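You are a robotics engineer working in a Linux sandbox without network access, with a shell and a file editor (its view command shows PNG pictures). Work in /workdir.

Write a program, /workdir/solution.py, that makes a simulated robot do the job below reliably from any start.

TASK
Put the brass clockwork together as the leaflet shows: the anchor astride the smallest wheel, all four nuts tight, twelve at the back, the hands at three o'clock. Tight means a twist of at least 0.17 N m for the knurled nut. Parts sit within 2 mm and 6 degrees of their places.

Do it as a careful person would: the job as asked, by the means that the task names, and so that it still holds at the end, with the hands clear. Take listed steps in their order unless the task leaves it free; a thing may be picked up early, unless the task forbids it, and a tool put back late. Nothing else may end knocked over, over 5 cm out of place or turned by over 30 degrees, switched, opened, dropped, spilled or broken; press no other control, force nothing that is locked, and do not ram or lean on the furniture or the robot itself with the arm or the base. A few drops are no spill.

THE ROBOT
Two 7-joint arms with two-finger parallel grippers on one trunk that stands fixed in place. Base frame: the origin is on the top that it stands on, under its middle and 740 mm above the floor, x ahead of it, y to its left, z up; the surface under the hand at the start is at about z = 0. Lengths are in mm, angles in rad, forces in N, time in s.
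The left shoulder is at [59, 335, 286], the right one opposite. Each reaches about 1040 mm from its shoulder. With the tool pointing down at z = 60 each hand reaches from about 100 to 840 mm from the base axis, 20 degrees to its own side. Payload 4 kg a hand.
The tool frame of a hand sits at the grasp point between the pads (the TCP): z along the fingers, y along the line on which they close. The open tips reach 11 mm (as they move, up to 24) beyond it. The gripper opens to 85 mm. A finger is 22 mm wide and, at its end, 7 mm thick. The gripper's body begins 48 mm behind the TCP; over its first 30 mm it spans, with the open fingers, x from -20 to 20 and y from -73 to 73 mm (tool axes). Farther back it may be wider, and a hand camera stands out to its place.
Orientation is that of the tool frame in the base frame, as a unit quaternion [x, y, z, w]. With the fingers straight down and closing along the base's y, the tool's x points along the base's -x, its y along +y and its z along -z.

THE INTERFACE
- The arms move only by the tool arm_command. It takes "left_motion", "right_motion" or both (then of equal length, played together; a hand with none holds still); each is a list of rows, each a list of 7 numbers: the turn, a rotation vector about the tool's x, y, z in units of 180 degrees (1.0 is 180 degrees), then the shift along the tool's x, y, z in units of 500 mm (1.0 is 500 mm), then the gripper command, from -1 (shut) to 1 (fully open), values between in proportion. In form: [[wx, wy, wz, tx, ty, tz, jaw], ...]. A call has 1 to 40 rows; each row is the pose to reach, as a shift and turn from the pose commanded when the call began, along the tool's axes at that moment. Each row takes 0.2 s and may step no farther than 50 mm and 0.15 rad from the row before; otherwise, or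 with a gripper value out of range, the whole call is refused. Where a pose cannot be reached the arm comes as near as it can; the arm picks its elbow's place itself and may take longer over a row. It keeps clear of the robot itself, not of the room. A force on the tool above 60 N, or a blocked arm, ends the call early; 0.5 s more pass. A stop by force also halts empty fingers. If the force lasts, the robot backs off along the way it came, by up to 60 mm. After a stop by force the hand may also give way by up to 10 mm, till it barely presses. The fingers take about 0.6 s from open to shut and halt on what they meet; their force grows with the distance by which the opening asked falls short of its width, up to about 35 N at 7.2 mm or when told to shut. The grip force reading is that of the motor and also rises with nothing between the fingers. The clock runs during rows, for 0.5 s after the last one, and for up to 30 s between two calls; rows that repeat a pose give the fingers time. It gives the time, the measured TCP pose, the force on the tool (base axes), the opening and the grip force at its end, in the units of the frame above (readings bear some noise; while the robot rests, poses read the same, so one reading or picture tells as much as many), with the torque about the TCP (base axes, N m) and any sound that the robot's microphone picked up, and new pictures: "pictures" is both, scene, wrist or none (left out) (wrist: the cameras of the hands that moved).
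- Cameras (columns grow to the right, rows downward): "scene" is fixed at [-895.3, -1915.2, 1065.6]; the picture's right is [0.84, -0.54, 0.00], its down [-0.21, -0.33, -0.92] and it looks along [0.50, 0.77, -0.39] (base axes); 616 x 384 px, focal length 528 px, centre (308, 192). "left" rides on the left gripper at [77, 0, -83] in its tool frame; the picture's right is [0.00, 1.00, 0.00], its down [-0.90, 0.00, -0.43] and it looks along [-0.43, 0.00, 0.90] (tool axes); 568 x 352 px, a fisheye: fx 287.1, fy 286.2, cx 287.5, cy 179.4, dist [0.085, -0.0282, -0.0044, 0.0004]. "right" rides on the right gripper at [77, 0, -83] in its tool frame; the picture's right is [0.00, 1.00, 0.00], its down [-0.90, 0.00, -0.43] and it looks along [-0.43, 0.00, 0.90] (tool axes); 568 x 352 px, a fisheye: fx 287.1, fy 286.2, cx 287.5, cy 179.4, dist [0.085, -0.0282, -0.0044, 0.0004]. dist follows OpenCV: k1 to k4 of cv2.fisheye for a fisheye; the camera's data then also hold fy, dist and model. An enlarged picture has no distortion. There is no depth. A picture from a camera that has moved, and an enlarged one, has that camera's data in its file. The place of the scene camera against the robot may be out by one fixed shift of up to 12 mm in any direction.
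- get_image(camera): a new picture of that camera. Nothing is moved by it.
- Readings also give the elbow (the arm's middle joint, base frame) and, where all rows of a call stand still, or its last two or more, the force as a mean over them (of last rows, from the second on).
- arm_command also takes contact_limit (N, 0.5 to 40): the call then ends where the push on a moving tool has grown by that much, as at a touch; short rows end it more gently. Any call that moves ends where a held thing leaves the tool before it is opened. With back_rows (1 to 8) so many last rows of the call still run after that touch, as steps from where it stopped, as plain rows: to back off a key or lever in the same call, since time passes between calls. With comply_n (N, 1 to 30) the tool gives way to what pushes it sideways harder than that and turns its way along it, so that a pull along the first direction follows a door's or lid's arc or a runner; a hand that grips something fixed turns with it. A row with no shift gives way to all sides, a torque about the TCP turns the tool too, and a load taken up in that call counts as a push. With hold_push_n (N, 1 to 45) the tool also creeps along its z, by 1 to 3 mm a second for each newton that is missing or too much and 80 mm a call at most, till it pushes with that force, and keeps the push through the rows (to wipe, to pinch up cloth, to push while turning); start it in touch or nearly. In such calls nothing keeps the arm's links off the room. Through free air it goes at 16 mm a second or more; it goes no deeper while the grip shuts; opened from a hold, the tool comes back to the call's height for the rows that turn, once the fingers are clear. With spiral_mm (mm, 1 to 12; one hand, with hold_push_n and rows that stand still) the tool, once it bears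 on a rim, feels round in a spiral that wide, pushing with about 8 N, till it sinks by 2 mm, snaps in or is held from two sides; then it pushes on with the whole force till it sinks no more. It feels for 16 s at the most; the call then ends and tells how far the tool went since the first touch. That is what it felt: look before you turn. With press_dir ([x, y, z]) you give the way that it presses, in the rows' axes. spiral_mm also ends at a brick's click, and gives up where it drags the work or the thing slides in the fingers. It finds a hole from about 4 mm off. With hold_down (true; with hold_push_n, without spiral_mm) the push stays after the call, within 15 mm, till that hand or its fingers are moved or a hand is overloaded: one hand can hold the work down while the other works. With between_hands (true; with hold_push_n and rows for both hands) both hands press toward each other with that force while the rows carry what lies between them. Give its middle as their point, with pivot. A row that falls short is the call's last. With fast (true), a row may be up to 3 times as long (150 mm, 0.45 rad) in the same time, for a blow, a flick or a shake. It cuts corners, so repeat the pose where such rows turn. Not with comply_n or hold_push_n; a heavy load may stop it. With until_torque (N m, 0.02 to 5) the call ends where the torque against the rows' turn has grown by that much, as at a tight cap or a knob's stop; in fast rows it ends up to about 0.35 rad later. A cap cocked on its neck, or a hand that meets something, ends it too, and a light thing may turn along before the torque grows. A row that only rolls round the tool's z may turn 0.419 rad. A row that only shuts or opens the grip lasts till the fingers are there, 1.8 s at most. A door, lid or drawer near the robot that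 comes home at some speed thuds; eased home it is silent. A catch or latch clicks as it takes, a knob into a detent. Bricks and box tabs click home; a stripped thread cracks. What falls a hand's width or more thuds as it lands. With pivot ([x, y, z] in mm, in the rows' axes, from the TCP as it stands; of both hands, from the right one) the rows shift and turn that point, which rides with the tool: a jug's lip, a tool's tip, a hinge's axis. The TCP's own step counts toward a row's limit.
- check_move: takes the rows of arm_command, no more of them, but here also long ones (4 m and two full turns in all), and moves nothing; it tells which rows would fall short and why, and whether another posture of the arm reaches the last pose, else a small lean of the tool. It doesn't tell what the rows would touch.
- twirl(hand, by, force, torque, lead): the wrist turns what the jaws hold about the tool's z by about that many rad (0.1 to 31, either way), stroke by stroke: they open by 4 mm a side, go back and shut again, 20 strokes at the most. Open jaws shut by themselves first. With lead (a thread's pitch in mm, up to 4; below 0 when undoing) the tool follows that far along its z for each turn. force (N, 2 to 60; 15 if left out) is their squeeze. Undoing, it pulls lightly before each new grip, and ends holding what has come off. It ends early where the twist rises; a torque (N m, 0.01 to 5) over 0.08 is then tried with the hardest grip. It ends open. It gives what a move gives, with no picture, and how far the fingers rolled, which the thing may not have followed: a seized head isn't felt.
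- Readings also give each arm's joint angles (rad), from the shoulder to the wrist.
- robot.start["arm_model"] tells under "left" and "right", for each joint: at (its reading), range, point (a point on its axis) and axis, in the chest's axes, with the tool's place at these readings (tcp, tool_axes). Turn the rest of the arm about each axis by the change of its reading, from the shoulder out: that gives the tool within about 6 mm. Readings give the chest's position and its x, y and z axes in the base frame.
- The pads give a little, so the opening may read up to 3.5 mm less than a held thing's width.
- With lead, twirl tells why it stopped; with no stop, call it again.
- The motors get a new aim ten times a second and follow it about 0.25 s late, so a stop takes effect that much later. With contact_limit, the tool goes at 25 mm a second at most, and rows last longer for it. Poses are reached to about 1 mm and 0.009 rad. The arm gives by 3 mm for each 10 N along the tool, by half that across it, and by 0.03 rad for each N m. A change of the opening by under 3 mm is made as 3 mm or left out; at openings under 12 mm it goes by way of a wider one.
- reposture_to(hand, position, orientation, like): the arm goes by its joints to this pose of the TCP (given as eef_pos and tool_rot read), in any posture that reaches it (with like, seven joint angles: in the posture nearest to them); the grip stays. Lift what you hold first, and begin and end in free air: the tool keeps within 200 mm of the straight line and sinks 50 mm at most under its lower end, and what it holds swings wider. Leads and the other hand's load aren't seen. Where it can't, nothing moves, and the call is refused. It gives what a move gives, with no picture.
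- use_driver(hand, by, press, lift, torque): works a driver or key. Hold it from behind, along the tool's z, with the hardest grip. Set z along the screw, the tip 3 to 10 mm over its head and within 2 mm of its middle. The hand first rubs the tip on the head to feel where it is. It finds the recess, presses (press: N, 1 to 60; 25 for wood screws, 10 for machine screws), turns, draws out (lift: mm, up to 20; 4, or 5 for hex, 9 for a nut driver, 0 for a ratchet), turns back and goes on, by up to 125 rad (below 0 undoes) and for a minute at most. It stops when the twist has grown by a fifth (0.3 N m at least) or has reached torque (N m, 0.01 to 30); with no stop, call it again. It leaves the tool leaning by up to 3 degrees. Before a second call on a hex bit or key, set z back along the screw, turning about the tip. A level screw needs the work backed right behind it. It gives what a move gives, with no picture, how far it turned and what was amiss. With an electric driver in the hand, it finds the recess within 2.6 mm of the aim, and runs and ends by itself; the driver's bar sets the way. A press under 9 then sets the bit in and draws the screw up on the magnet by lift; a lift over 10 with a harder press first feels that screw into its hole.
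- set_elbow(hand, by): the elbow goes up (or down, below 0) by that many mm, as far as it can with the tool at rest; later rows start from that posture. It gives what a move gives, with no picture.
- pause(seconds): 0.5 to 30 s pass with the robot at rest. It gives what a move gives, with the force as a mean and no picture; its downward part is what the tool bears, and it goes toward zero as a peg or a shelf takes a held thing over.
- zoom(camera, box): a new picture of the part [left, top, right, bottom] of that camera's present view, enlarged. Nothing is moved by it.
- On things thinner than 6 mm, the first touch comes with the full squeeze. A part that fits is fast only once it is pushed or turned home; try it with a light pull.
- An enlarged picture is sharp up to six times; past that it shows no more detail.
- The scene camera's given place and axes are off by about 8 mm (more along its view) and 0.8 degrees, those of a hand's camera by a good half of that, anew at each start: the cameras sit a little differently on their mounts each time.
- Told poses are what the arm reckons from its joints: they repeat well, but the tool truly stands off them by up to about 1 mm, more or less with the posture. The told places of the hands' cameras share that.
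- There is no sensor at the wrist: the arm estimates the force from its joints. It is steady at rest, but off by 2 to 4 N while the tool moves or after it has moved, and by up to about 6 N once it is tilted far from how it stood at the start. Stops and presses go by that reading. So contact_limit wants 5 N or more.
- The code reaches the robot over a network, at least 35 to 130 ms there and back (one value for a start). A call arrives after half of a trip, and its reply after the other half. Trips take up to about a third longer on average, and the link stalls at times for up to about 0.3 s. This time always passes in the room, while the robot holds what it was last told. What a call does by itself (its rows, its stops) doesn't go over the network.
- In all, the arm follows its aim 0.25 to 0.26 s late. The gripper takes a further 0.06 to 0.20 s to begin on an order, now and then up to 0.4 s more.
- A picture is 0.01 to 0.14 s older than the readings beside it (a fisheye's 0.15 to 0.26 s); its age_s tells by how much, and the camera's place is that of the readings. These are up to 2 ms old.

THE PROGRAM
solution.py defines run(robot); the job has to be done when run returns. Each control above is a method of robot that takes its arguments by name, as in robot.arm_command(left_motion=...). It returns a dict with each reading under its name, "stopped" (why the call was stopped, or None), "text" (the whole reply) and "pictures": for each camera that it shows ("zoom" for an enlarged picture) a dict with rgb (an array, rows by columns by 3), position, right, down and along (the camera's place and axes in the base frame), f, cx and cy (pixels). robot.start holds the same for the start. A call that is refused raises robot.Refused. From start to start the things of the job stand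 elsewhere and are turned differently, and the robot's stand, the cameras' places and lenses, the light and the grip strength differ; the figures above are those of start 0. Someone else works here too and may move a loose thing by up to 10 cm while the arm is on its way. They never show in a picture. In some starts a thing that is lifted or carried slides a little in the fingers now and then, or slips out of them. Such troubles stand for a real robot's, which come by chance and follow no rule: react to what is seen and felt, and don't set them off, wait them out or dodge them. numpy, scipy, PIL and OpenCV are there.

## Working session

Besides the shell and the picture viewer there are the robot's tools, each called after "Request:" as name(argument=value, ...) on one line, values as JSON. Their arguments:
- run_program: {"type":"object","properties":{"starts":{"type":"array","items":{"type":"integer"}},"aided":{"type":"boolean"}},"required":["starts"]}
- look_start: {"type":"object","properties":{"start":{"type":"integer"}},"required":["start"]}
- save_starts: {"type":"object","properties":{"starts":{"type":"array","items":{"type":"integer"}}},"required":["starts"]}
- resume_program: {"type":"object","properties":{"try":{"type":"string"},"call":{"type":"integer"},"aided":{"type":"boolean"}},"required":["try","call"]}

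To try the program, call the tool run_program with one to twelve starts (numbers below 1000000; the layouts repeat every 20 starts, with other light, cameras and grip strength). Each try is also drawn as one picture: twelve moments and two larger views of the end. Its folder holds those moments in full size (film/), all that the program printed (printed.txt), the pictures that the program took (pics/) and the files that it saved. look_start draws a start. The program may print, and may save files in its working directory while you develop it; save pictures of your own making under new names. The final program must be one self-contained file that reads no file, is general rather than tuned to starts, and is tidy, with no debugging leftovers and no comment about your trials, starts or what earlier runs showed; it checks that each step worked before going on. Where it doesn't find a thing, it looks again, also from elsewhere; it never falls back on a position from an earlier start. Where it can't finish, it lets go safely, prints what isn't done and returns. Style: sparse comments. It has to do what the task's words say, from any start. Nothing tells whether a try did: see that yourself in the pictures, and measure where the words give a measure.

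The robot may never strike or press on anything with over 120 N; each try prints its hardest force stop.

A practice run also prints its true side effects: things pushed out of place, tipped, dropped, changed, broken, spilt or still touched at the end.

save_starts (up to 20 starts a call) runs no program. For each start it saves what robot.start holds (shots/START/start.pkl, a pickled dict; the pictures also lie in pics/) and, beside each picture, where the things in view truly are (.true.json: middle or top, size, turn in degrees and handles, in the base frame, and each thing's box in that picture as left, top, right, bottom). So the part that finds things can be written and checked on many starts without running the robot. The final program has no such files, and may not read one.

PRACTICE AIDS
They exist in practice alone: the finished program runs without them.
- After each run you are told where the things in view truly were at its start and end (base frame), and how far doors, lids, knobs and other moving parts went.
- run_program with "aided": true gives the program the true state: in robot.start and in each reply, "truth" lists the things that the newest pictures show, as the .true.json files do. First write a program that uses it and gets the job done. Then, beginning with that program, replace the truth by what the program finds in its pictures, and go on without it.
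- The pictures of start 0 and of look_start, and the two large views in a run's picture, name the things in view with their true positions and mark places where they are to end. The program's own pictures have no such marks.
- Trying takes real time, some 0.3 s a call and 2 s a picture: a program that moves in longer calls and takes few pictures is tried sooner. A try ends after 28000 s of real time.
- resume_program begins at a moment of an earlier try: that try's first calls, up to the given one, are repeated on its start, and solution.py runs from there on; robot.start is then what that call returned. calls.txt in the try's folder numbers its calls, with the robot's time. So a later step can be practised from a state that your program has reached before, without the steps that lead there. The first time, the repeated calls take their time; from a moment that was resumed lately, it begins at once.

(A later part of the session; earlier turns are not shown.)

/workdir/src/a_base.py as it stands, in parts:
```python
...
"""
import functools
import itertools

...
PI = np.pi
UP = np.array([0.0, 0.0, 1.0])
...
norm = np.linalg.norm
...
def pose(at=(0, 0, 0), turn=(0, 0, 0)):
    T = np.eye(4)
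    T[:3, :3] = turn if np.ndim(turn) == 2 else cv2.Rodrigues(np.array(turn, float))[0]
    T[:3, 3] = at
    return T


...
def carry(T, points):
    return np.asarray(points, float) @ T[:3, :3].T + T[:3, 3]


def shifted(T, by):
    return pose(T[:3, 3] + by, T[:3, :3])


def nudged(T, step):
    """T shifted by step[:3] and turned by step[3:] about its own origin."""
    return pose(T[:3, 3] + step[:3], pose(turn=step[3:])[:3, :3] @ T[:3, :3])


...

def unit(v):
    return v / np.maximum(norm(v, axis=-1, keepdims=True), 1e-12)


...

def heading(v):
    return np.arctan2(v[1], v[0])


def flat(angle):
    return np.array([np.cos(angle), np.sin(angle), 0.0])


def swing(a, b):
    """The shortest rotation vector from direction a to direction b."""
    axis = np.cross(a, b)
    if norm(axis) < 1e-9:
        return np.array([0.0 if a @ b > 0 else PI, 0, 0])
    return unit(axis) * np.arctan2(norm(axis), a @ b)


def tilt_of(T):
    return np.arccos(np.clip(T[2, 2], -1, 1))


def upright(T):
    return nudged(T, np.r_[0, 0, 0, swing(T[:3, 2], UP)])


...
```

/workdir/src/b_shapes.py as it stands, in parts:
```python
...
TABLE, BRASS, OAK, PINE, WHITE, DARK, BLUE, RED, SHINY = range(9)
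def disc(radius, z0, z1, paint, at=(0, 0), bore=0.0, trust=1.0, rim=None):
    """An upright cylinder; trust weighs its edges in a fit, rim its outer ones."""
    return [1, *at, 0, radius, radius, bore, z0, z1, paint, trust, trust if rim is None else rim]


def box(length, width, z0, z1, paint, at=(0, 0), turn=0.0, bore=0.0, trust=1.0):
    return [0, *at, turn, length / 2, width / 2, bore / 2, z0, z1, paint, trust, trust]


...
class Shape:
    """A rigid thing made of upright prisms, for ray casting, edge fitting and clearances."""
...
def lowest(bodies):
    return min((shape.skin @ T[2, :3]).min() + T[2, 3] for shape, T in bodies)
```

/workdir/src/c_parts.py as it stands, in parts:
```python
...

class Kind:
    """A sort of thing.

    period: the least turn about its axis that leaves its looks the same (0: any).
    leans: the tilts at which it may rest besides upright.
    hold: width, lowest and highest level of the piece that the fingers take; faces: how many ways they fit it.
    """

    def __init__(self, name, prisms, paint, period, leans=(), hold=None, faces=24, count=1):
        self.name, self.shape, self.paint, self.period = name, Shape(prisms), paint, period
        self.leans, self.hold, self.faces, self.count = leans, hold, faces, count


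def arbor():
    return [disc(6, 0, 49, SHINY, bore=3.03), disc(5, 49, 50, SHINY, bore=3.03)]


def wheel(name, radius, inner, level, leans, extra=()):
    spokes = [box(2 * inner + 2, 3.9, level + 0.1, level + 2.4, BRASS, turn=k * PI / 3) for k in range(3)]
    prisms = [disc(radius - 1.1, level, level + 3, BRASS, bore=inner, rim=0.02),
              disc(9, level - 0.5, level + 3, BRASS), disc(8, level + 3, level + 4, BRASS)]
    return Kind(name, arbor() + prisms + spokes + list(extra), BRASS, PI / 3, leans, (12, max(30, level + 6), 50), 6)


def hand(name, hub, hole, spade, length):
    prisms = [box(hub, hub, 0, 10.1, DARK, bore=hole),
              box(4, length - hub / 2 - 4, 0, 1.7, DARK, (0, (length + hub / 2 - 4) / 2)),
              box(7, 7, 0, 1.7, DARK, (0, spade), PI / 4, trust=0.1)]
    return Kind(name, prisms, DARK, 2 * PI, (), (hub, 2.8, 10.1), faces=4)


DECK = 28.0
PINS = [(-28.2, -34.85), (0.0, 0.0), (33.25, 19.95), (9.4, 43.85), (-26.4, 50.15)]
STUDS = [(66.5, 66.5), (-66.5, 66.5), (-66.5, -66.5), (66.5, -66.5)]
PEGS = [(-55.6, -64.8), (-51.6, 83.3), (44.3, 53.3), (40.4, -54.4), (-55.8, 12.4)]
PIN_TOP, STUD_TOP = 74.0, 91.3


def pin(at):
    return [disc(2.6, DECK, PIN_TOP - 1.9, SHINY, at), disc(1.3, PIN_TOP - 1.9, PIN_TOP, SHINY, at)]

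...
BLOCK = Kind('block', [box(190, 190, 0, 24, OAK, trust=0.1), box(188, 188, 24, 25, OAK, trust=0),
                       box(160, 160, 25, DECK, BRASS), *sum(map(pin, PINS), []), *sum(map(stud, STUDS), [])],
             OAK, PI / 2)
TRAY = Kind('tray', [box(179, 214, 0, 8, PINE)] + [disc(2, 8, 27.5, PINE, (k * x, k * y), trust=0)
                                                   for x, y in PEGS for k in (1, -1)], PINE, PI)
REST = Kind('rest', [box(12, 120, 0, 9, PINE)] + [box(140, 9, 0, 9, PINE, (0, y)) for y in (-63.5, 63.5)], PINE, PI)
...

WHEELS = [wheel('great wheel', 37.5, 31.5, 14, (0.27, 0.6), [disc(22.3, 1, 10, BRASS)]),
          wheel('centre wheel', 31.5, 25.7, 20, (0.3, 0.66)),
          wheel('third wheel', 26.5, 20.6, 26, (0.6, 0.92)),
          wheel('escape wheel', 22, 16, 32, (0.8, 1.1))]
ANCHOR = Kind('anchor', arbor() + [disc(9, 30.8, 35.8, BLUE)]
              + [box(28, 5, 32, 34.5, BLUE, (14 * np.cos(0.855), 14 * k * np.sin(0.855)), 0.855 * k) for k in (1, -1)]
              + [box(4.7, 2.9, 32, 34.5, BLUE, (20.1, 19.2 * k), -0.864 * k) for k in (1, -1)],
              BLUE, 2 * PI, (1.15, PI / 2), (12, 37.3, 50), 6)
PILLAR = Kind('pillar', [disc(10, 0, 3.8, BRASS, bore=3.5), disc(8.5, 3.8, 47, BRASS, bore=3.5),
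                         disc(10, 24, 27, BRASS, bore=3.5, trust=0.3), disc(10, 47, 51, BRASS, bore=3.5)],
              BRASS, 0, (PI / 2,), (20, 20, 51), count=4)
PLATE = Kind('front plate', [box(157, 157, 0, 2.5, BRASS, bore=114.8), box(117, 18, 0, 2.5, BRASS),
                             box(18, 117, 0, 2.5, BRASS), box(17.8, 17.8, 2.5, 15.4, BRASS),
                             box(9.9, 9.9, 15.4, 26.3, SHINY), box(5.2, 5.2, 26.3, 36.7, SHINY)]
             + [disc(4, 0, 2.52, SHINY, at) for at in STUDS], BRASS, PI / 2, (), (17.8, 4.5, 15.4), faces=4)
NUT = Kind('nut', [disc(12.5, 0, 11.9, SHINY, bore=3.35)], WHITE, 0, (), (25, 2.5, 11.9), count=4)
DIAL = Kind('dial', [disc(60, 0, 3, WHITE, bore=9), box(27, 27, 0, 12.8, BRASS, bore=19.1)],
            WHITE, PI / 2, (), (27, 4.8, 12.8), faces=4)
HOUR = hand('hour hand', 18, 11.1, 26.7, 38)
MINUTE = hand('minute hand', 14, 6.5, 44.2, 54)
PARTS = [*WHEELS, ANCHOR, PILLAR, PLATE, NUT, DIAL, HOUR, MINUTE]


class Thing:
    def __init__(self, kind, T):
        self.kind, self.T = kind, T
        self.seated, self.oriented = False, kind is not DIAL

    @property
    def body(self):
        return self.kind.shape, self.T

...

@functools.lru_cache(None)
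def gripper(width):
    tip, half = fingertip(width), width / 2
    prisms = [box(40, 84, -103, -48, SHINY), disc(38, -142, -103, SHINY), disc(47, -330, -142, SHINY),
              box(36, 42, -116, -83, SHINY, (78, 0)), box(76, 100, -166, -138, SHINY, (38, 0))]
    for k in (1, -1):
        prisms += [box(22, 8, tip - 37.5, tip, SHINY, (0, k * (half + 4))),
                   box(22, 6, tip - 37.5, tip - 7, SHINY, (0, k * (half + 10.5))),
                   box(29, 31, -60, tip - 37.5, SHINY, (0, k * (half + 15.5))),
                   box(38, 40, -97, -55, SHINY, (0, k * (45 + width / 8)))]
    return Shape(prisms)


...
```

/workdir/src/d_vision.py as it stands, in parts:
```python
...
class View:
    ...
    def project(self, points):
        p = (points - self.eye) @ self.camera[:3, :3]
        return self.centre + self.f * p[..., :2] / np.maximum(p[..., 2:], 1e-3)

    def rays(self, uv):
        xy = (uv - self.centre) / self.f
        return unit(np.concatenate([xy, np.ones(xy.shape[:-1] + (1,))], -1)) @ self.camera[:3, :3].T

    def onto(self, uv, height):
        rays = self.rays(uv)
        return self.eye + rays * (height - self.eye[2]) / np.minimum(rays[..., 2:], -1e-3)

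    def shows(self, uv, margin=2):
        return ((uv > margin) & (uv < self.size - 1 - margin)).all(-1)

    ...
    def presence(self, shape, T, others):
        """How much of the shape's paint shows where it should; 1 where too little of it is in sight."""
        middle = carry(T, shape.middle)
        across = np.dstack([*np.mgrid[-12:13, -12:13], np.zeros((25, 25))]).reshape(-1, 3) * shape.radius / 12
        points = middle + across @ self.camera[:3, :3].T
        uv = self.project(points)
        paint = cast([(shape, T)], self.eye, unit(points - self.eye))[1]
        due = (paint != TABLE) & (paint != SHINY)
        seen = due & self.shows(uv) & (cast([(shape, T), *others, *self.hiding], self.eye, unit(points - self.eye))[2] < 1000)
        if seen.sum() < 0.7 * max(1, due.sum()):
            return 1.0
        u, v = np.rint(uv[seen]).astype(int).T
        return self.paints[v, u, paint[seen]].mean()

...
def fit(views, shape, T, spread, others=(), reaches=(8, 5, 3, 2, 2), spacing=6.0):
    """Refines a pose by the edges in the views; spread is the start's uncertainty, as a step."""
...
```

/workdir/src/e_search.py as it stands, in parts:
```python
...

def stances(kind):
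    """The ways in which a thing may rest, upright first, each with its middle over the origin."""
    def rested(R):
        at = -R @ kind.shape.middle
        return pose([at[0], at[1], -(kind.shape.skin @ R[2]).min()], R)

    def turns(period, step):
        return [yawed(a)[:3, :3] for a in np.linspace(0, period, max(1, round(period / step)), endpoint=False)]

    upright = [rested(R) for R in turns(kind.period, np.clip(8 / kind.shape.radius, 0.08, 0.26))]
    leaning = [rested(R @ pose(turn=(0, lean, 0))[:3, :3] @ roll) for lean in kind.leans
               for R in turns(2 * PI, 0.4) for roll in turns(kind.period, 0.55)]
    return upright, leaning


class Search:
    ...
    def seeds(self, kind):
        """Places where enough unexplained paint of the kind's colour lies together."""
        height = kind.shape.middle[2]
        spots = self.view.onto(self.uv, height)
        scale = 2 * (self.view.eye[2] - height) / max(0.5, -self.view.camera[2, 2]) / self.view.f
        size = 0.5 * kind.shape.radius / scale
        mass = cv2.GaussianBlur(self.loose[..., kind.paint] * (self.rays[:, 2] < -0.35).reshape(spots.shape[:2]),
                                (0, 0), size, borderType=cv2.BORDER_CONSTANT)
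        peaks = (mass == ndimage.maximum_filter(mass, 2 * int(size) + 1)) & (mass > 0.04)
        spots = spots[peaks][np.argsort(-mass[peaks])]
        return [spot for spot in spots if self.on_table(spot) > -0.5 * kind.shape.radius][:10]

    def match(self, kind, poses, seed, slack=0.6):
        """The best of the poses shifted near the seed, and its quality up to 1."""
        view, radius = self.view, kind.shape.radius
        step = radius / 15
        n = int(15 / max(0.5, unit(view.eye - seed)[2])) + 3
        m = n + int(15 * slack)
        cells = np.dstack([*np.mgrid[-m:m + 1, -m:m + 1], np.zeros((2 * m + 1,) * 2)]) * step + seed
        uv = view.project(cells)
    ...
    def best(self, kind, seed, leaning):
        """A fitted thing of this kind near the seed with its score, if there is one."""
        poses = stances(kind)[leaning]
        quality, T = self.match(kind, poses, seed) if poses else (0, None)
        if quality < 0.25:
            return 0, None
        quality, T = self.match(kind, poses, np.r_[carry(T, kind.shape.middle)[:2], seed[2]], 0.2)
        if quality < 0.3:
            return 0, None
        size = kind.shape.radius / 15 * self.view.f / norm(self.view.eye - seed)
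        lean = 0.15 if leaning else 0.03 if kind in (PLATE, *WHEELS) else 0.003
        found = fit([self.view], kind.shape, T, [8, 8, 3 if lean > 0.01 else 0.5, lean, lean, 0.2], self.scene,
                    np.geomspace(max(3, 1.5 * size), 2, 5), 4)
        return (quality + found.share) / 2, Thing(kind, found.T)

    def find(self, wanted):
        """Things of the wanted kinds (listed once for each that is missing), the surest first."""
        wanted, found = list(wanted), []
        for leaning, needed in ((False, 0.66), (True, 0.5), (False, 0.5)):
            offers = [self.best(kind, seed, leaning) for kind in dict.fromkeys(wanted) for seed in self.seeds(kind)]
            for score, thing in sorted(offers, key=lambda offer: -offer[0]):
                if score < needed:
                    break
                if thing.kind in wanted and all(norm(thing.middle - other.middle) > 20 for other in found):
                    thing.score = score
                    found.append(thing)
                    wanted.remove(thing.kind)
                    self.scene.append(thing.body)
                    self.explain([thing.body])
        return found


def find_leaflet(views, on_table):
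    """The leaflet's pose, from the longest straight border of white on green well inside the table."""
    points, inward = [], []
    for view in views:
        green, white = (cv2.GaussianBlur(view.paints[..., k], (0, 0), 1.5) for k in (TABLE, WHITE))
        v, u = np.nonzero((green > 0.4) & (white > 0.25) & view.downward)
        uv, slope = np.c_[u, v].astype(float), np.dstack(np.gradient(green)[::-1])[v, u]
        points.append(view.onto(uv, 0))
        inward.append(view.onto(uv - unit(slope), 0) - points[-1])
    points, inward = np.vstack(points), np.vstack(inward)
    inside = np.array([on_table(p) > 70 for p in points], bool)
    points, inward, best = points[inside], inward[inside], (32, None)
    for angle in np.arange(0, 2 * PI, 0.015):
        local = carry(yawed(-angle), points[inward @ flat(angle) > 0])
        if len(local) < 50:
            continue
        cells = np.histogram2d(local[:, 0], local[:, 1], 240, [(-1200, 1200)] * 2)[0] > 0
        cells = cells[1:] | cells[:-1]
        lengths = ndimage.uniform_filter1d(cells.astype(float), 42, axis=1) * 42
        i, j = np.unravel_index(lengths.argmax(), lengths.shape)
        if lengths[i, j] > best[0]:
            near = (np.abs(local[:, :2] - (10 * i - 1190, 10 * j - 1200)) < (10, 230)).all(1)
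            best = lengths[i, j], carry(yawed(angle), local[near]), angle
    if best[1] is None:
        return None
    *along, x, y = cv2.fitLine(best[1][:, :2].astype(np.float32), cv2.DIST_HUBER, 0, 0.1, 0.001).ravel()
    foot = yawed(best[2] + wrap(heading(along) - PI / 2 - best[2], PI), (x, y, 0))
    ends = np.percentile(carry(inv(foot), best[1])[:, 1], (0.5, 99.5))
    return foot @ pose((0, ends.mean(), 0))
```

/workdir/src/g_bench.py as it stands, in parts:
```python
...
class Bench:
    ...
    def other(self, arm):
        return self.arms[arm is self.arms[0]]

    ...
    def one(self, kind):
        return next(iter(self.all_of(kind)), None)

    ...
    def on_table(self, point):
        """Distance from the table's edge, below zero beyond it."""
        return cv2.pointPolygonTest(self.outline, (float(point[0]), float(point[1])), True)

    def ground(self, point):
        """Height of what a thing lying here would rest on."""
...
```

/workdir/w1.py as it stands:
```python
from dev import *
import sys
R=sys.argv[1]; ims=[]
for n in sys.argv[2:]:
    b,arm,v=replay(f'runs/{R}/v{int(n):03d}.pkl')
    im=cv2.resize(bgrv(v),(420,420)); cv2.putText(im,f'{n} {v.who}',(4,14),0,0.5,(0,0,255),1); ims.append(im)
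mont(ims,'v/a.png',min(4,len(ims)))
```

```bash
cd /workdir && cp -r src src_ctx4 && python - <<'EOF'
import re
def sub(f, a, b):
    s = open(f).read()
    assert s.count(a) == 1, (f, a, s.count(a))
    open(f, 'w').write(s.replace(a, b))

f = 'src/a_base.py'
sub(f, 'import functools\n', 'import collections\nimport functools\n')
sub(f, '''def heading(v):
    return np.arctan2(v[1], v[0])


def flat(angle):
    return np.array([np.cos(angle), np.sin(angle), 0.0])
''', '''def heading(v):
    return np.arctan2(v[..., 1], v[..., 0])


def flat(angle):
    return np.stack([np.cos(angle), np.sin(angle), np.zeros_like(angle, float)], -1)
''')
sub(f, '''    return np.arccos(np.clip(T[2, 2], -1, 1))


def upright(T):
    return nudged(T, np.r_[0, 0, 0, swing(T[:3, 2], UP)])
''', '''    return np.arccos(np.clip(T[..., 2, 2], -1, 1))


def levelled(T):
    return nudged(T, np.r_[0, 0, 0, swing(T[:3, 2], UP * np.sign(T[2, 2]))])
''')
sub(f, '''def unit(v):''', '''def dot(a, b):
    return (a * b).sum(-1)


def unit(v):''')

f = 'src/c_parts.py'
s = open(f).read()
a, b = s.index('class Kind:'), s.index('DECK = 28.0')
s = s[:a] + '''class Kind:
    """A sort of thing.

    period: the least turn about its axis that leaves its looks the same (0: any).
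    leans: the tilts at which it may rest besides upright.
    hold: width, lowest and highest level of the piece that the fingers take; faces: how many ways they fit it.
    flip: the half turn after which it looks much the same; under: the hold in that turned frame.
    """

    def __init__(self, name, prisms, paint, period, leans=(), hold=None, faces=24, flip=None, under=None, count=1):
        self.name, self.shape, self.paint, self.period, self.count = name, Shape(prisms), paint, period, count
        self.leans, self.hold, self.faces, self.flip, self.under = leans, hold, faces, flip, under
        self.reversible = under == hold
        self.radius = norm(self.shape.skin[:, :2], axis=1).max()


def half_turn(level, axis=(1, 0, 0)):
    return pose(2 * level * UP, PI * np.array(axis))


def arbor():
    return [disc(6, 0, 49, SHINY, bore=3.03), disc(5, 49, 50, SHINY, bore=3.03)]


def wheel(name, radius, inner, level, leans, barrel=0):
    prisms = [*arbor(), disc(radius - 1.1, level, level + 3, BRASS, bore=inner, rim=0.02),
              disc(9, level - 0.5, level + 3, BRASS), disc(8, level + 3, level + 4, BRASS),
              *(box(2 * inner + 2, 3.9, level + 0.1, level + 2.4, BRASS, turn=k * PI / 3) for k in range(3))]
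    if barrel:
        prisms.append(disc(barrel / 2, 1, 10, BRASS))
    return Kind(name, prisms, BRASS, PI / 3, leans, (12, max(30, level + 6), 50), 6, half_turn(level + 1.5),
                (barrel or 12, level + 5.5, 2 * level + 2))


def hand(name, hub, hole, spade, length):
    prisms = [box(hub, hub, 0, 10.1, DARK, bore=hole),
              box(4, length - hub / 2 - 4, 0, 1.7, DARK, (0, (length + hub / 2 - 4) / 2)),
              box(7, 7, 0, 1.7, DARK, (0, spade), PI / 4, trust=0.1)]
    return Kind(name, prisms, DARK, 2 * PI, (), (hub, 2.8, 10.1), 4, half_turn(0.85, (0, 1, 0)), (hub, -6, 1.7))


''' + s[b:]
open(f, 'w').write(s)
sub(f, '''(0.27, 0.6), [disc(22.3, 1, 10, BRASS)]),''', '''(0.27, 0.6), barrel=44.6),''')
sub(f, '''(1.15, PI / 2), (12, 37.3, 50), 6)''', '''(1.15, PI / 2), (12, 37.3, 50), 6, half_turn(33.3), (12, 42, 66))''')
sub(f, '''(PI / 2,), (20, 20, 51), count=4)''', '''(PI / 2,), (20, 20, 51), 24, half_turn(25.5), (20, 20, 51), count=4)''')
sub(f, '''NUT = Kind('nut', [disc(12.5, 0, 11.9, SHINY, bore=3.35)], WHITE, 0, (), (25, 2.5, 11.9), count=4)''',
 '''NUT = Kind('nut', [disc(12.6, 0, 11.9, SHINY, bore=3.35)],
           WHITE, 0, (PI / 2,), (25, 2.5, 11.9), 24, half_turn(5.95), (25, 2.5, 11.9), count=4)''')
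sub(f, '''PARTS = [*WHEELS, ANCHOR, PILLAR, PLATE, NUT, DIAL, HOUR, MINUTE]


class Thing:
    def __init__(self, kind, T):
        self.kind, self.T = kind, T
''', '''PARTS = [*WHEELS, ANCHOR, PILLAR, PLATE, NUT, DIAL, HOUR, MINUTE]
KINDS = [BLOCK, TRAY, REST, *PARTS]
SURE = 0.68


class Thing:
    """A thing at a pose; the score tells how well the pictures bear that out."""

    def __init__(self, kind, T, score=1.0):
        self.kind, self.T, self.score = kind, T, score
''')
sub(f, '''def gripper(width):
    tip, half''', '''def gripper_at(width):
    tip, half''')
sub(f, '''@functools.lru_cache(None)
def limb(length):''', '''def gripper(width):
    return gripper_at(round(width))


@functools.lru_cache(None)
def limb(length):''')

f = 'src/d_vision.py'
sub(f, '''where it should; 1 where too little of it is in sight."""''', '''where it should; None where too little of it is in sight."""''')
sub(f, '''            return 1.0
        u, v''', '''            return None
        u, v''')
sub(f, '''        due = (paint != TABLE) & (paint != SHINY)
''', '''        if (shape.paint == SHINY).all():
            paint = np.where(paint == SHINY, WHITE, paint)
        due = (paint != TABLE) & (paint != SHINY)
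''')
s = open(f).read()
s += '''

def fit_about(hop, views, shape, T, *settings):
    """A fit from T, or from starts hop mm round it if that one is poor."""
    best = fit(views, shape, T, *settings)
    for angle in np.arange(6) * PI / 3:
        if best.share > 0.62:
            break
        found = fit(views, shape, shifted(T, hop * flat(angle)), *settings)
        best = found if found.share > best.share + 0.04 else best
    return best


def flipped(kind, T, eye, ground):
    """The pose in which a part would look much the same from the eye if it rested the other way up."""
    T = T @ kind.flip
    sight = T[:3, 3] - eye
    return shifted(T, sight * (ground - lowest([(kind.shape, T)])) / min(sight[2], -50))
'''
open(f, 'w').write(s)

f = 'src/e_search.py'
sub(f, '''def stances(kind):''', '''@functools.lru_cache(None)
def stances(kind):''')
sub(f, '''        spots = self.view.onto(self.uv, height)
        scale = 2 * (self.view.eye[2] - height) / max(0.5, -self.view.camera[2, 2]) / self.view.f
        size = 0.5 * kind.shape.radius / scale
        mass = cv2.GaussianBlur(self.loose[..., kind.paint] * (self.rays[:, 2] < -0.35).reshape(spots.shape[:2]),
                                (0, 0), size, borderType=cv2.BORDER_CONSTANT)
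        peaks = (mass == ndimage.maximum_filter(mass, 2 * int(size) + 1)) & (mass > 0.04)
        spots = spots[peaks][np.argsort(-mass[peaks])]
        return [spot for spot in spots if self.on_table(spot) > -0.5 * kind.shape.radius][:10]
''', '''        scale = 2 * (self.view.eye[2] - height) / max(0.5, -self.view.camera[2, 2]) / self.view.f
        size = 0.5 * kind.shape.radius / scale
        mass = cv2.GaussianBlur(self.loose[..., kind.paint] * (self.rays[:, 2] < -0.35).reshape(self.uv.shape[:2]),
                                (0, 0), size, borderType=cv2.BORDER_CONSTANT)
        peaks = (mass == ndimage.maximum_filter(mass, 2 * int(size) + 1)) & (mass > 0.04)
        spots = []
        for uv in self.uv[peaks][np.argsort(-mass[peaks])]:
            for level in (TOP, DECK, 0):
                spot = self.view.onto(uv, level + height)
                if self.ground(spot) >= level:
                    break
            if self.on_table(spot) > -0.5 * kind.shape.radius:
                spots.append(spot)
        return spots[:10]
''')
sub(f, '''        found = fit([self.view], kind.shape, T, [8, 8, 3 if lean > 0.01 else 0.5, lean, lean, 0.2], self.scene,
                    np.geomspace(max(3, 1.5 * size), 2, 5), 4)
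        return (quality + found.share) / 2, Thing(kind, found.T)
''', '''        settings = ([8, 8, 3 if lean > 0.01 else 0.5, lean, lean, 0.2], self.scene,
                    np.geomspace(max(3, 1.5 * size), 2, 5), 4)
        found = fit([self.view], kind.shape, T, *settings)
        if found.share < 0.72 and not kind.reversible and kind.under:
            over = fit([self.view], kind.shape, flipped(kind, found.T, self.view.eye, self.ground(seed)), *settings)
            found = over if over.share > found.share + 0.1 else found
        whole = kind not in PARTS or self.view.shows(self.view.project(carry(found.T, kind.shape.skin))).all()
        return Thing(kind, found.T, (quality + found.share) / 2 * (1 if whole else 0.88))
''')
sub(f, '''        """A fitted thing of this kind near the seed with its score, if there is one."""''', '''        """A fitted thing of this kind near the seed, if there is one."""''')
sub(f, '''        if quality < 0.25:
            return 0, None''', '''        if quality < 0.25:
            return None''')
sub(f, '''        if quality < 0.3:
            return 0, None''', '''        if quality < 0.3:
            return None''')
sub(f, '''        for leaning, needed in ((False, 0.66), (True, 0.5), (False, 0.5)):
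            offers = [self.best(kind, seed, leaning) for kind in dict.fromkeys(wanted) for seed in self.seeds(kind)]
            for score, thing in sorted(offers, key=lambda offer: -offer[0]):
                if score < needed:
                    break
                if thing.kind in wanted and all(norm(thing.middle - other.middle) > 20 for other in found):
                    thing.score = score
                    found.append(thing)
''', '''        for leanings, needed in (((False,), SURE), ((False, True), 0.5)):
            offers = [self.best(kind, seed, leaning) for kind in dict.fromkeys(wanted)
                      for seed in self.seeds(kind) for leaning in leanings]
            for thing in sorted(filter(None, offers), key=lambda thing: -thing.score):
                if thing.score < needed:
                    break
                if thing.kind in wanted and all(norm(thing.middle - other.middle) > 20 for other in found):
                    found.append(thing)
''')
sub('src/c_parts.py', '''DECK = 28.0
''', '''DECK, TOP = 28.0, 81.5
''')
EOF
grep -n "heading(" src/*.py | grep -v "def " | cut -c1-170
```

```text
src/a_base.py:94:    return T @ yawed(-PI / 2 * round(heading((inv(like) @ T)[:3, 0]) / (PI / 2)))
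src/b_shapes.py:123:                    side = heading(to) + np.arccos(min(1, a / norm(to))) * np.array([1, -1])
src/e_search.py:159:    foot = yawed(best[2] + wrap(heading(along) - PI / 2 - best[2], PI), (x, y, 0))
src/f_arm.py:115:        azimuth, lean = heading(out), swing(-UP, T[:3, 2])
src/f_arm.py:116:        roll = wrap(heading(pose(turn=-lean)[:3, :3] @ T[:3, 0]) - azimuth)
src/f_arm.py:125:        azimuth = heading(wrist - self.shoulder)
src/f_arm.py:128:        a, b, c = heading(R[:, 2]), tilt_of(R), heading(R[2] * (-1, 1, 0))
src/g_bench.py:102:        azimuth, now, offers = heading(point - arm.base), arm.polar(arm.tool), []
src/g_bench.py:186:        level = yawed(heading(sightings[0][1].T[:3, 0]), block.T[:3, 3] * (1, 1, 0))
src/h_job.py:27:    astride = heading(np.subtract(PINS[3], PINS[4]))
```

```bash
cd /workdir && python - <<'EOF'
def sub(f, a, b):
    s = open(f).read()
    assert s.count(a) == 1, (f, a, s.count(a))
    open(f, 'w').write(s.replace(a, b))
sub('src/e_search.py', 'heading(along)', 'heading(np.array(along))')
sub('src/d_vision.py', '''        if (shape.paint == SHINY).all():
            paint = np.where(paint == SHINY, WHITE, paint)
''', '')
EOF
grep -B1 -E "^ *[0-9.]+ +[0-9]+ nut" runs/020_start41/log.txt | grep "\[v" | head -12; python w1.py 020_start41 $(grep -B1 -E "^ *[0-9.]+ +[0-9]+ nut" runs/020_start41/log.txt | grep -o "\[v[0-9]*" | tr -d '[v' | head -8)
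```

```text
 660.9   754    [v115 look_at left]
 663.4   756    [v116 look_at left]
 665.4   758    [v117 look_at left]
 676.9   770    [v118 look_at left]
 692.2   793    [v122 look_at left]
 694.7   795    [v123 look_at left]
 709.8   814    [v124 look_at left]
 727.4   838    [v128 look_at left]
 729.9   840    [v129 look_at left]
 731.8   842    [v130 look_at left]
 744.2   853    [v131 look_at left]
 761.6   878    [v135 look_at right]
```

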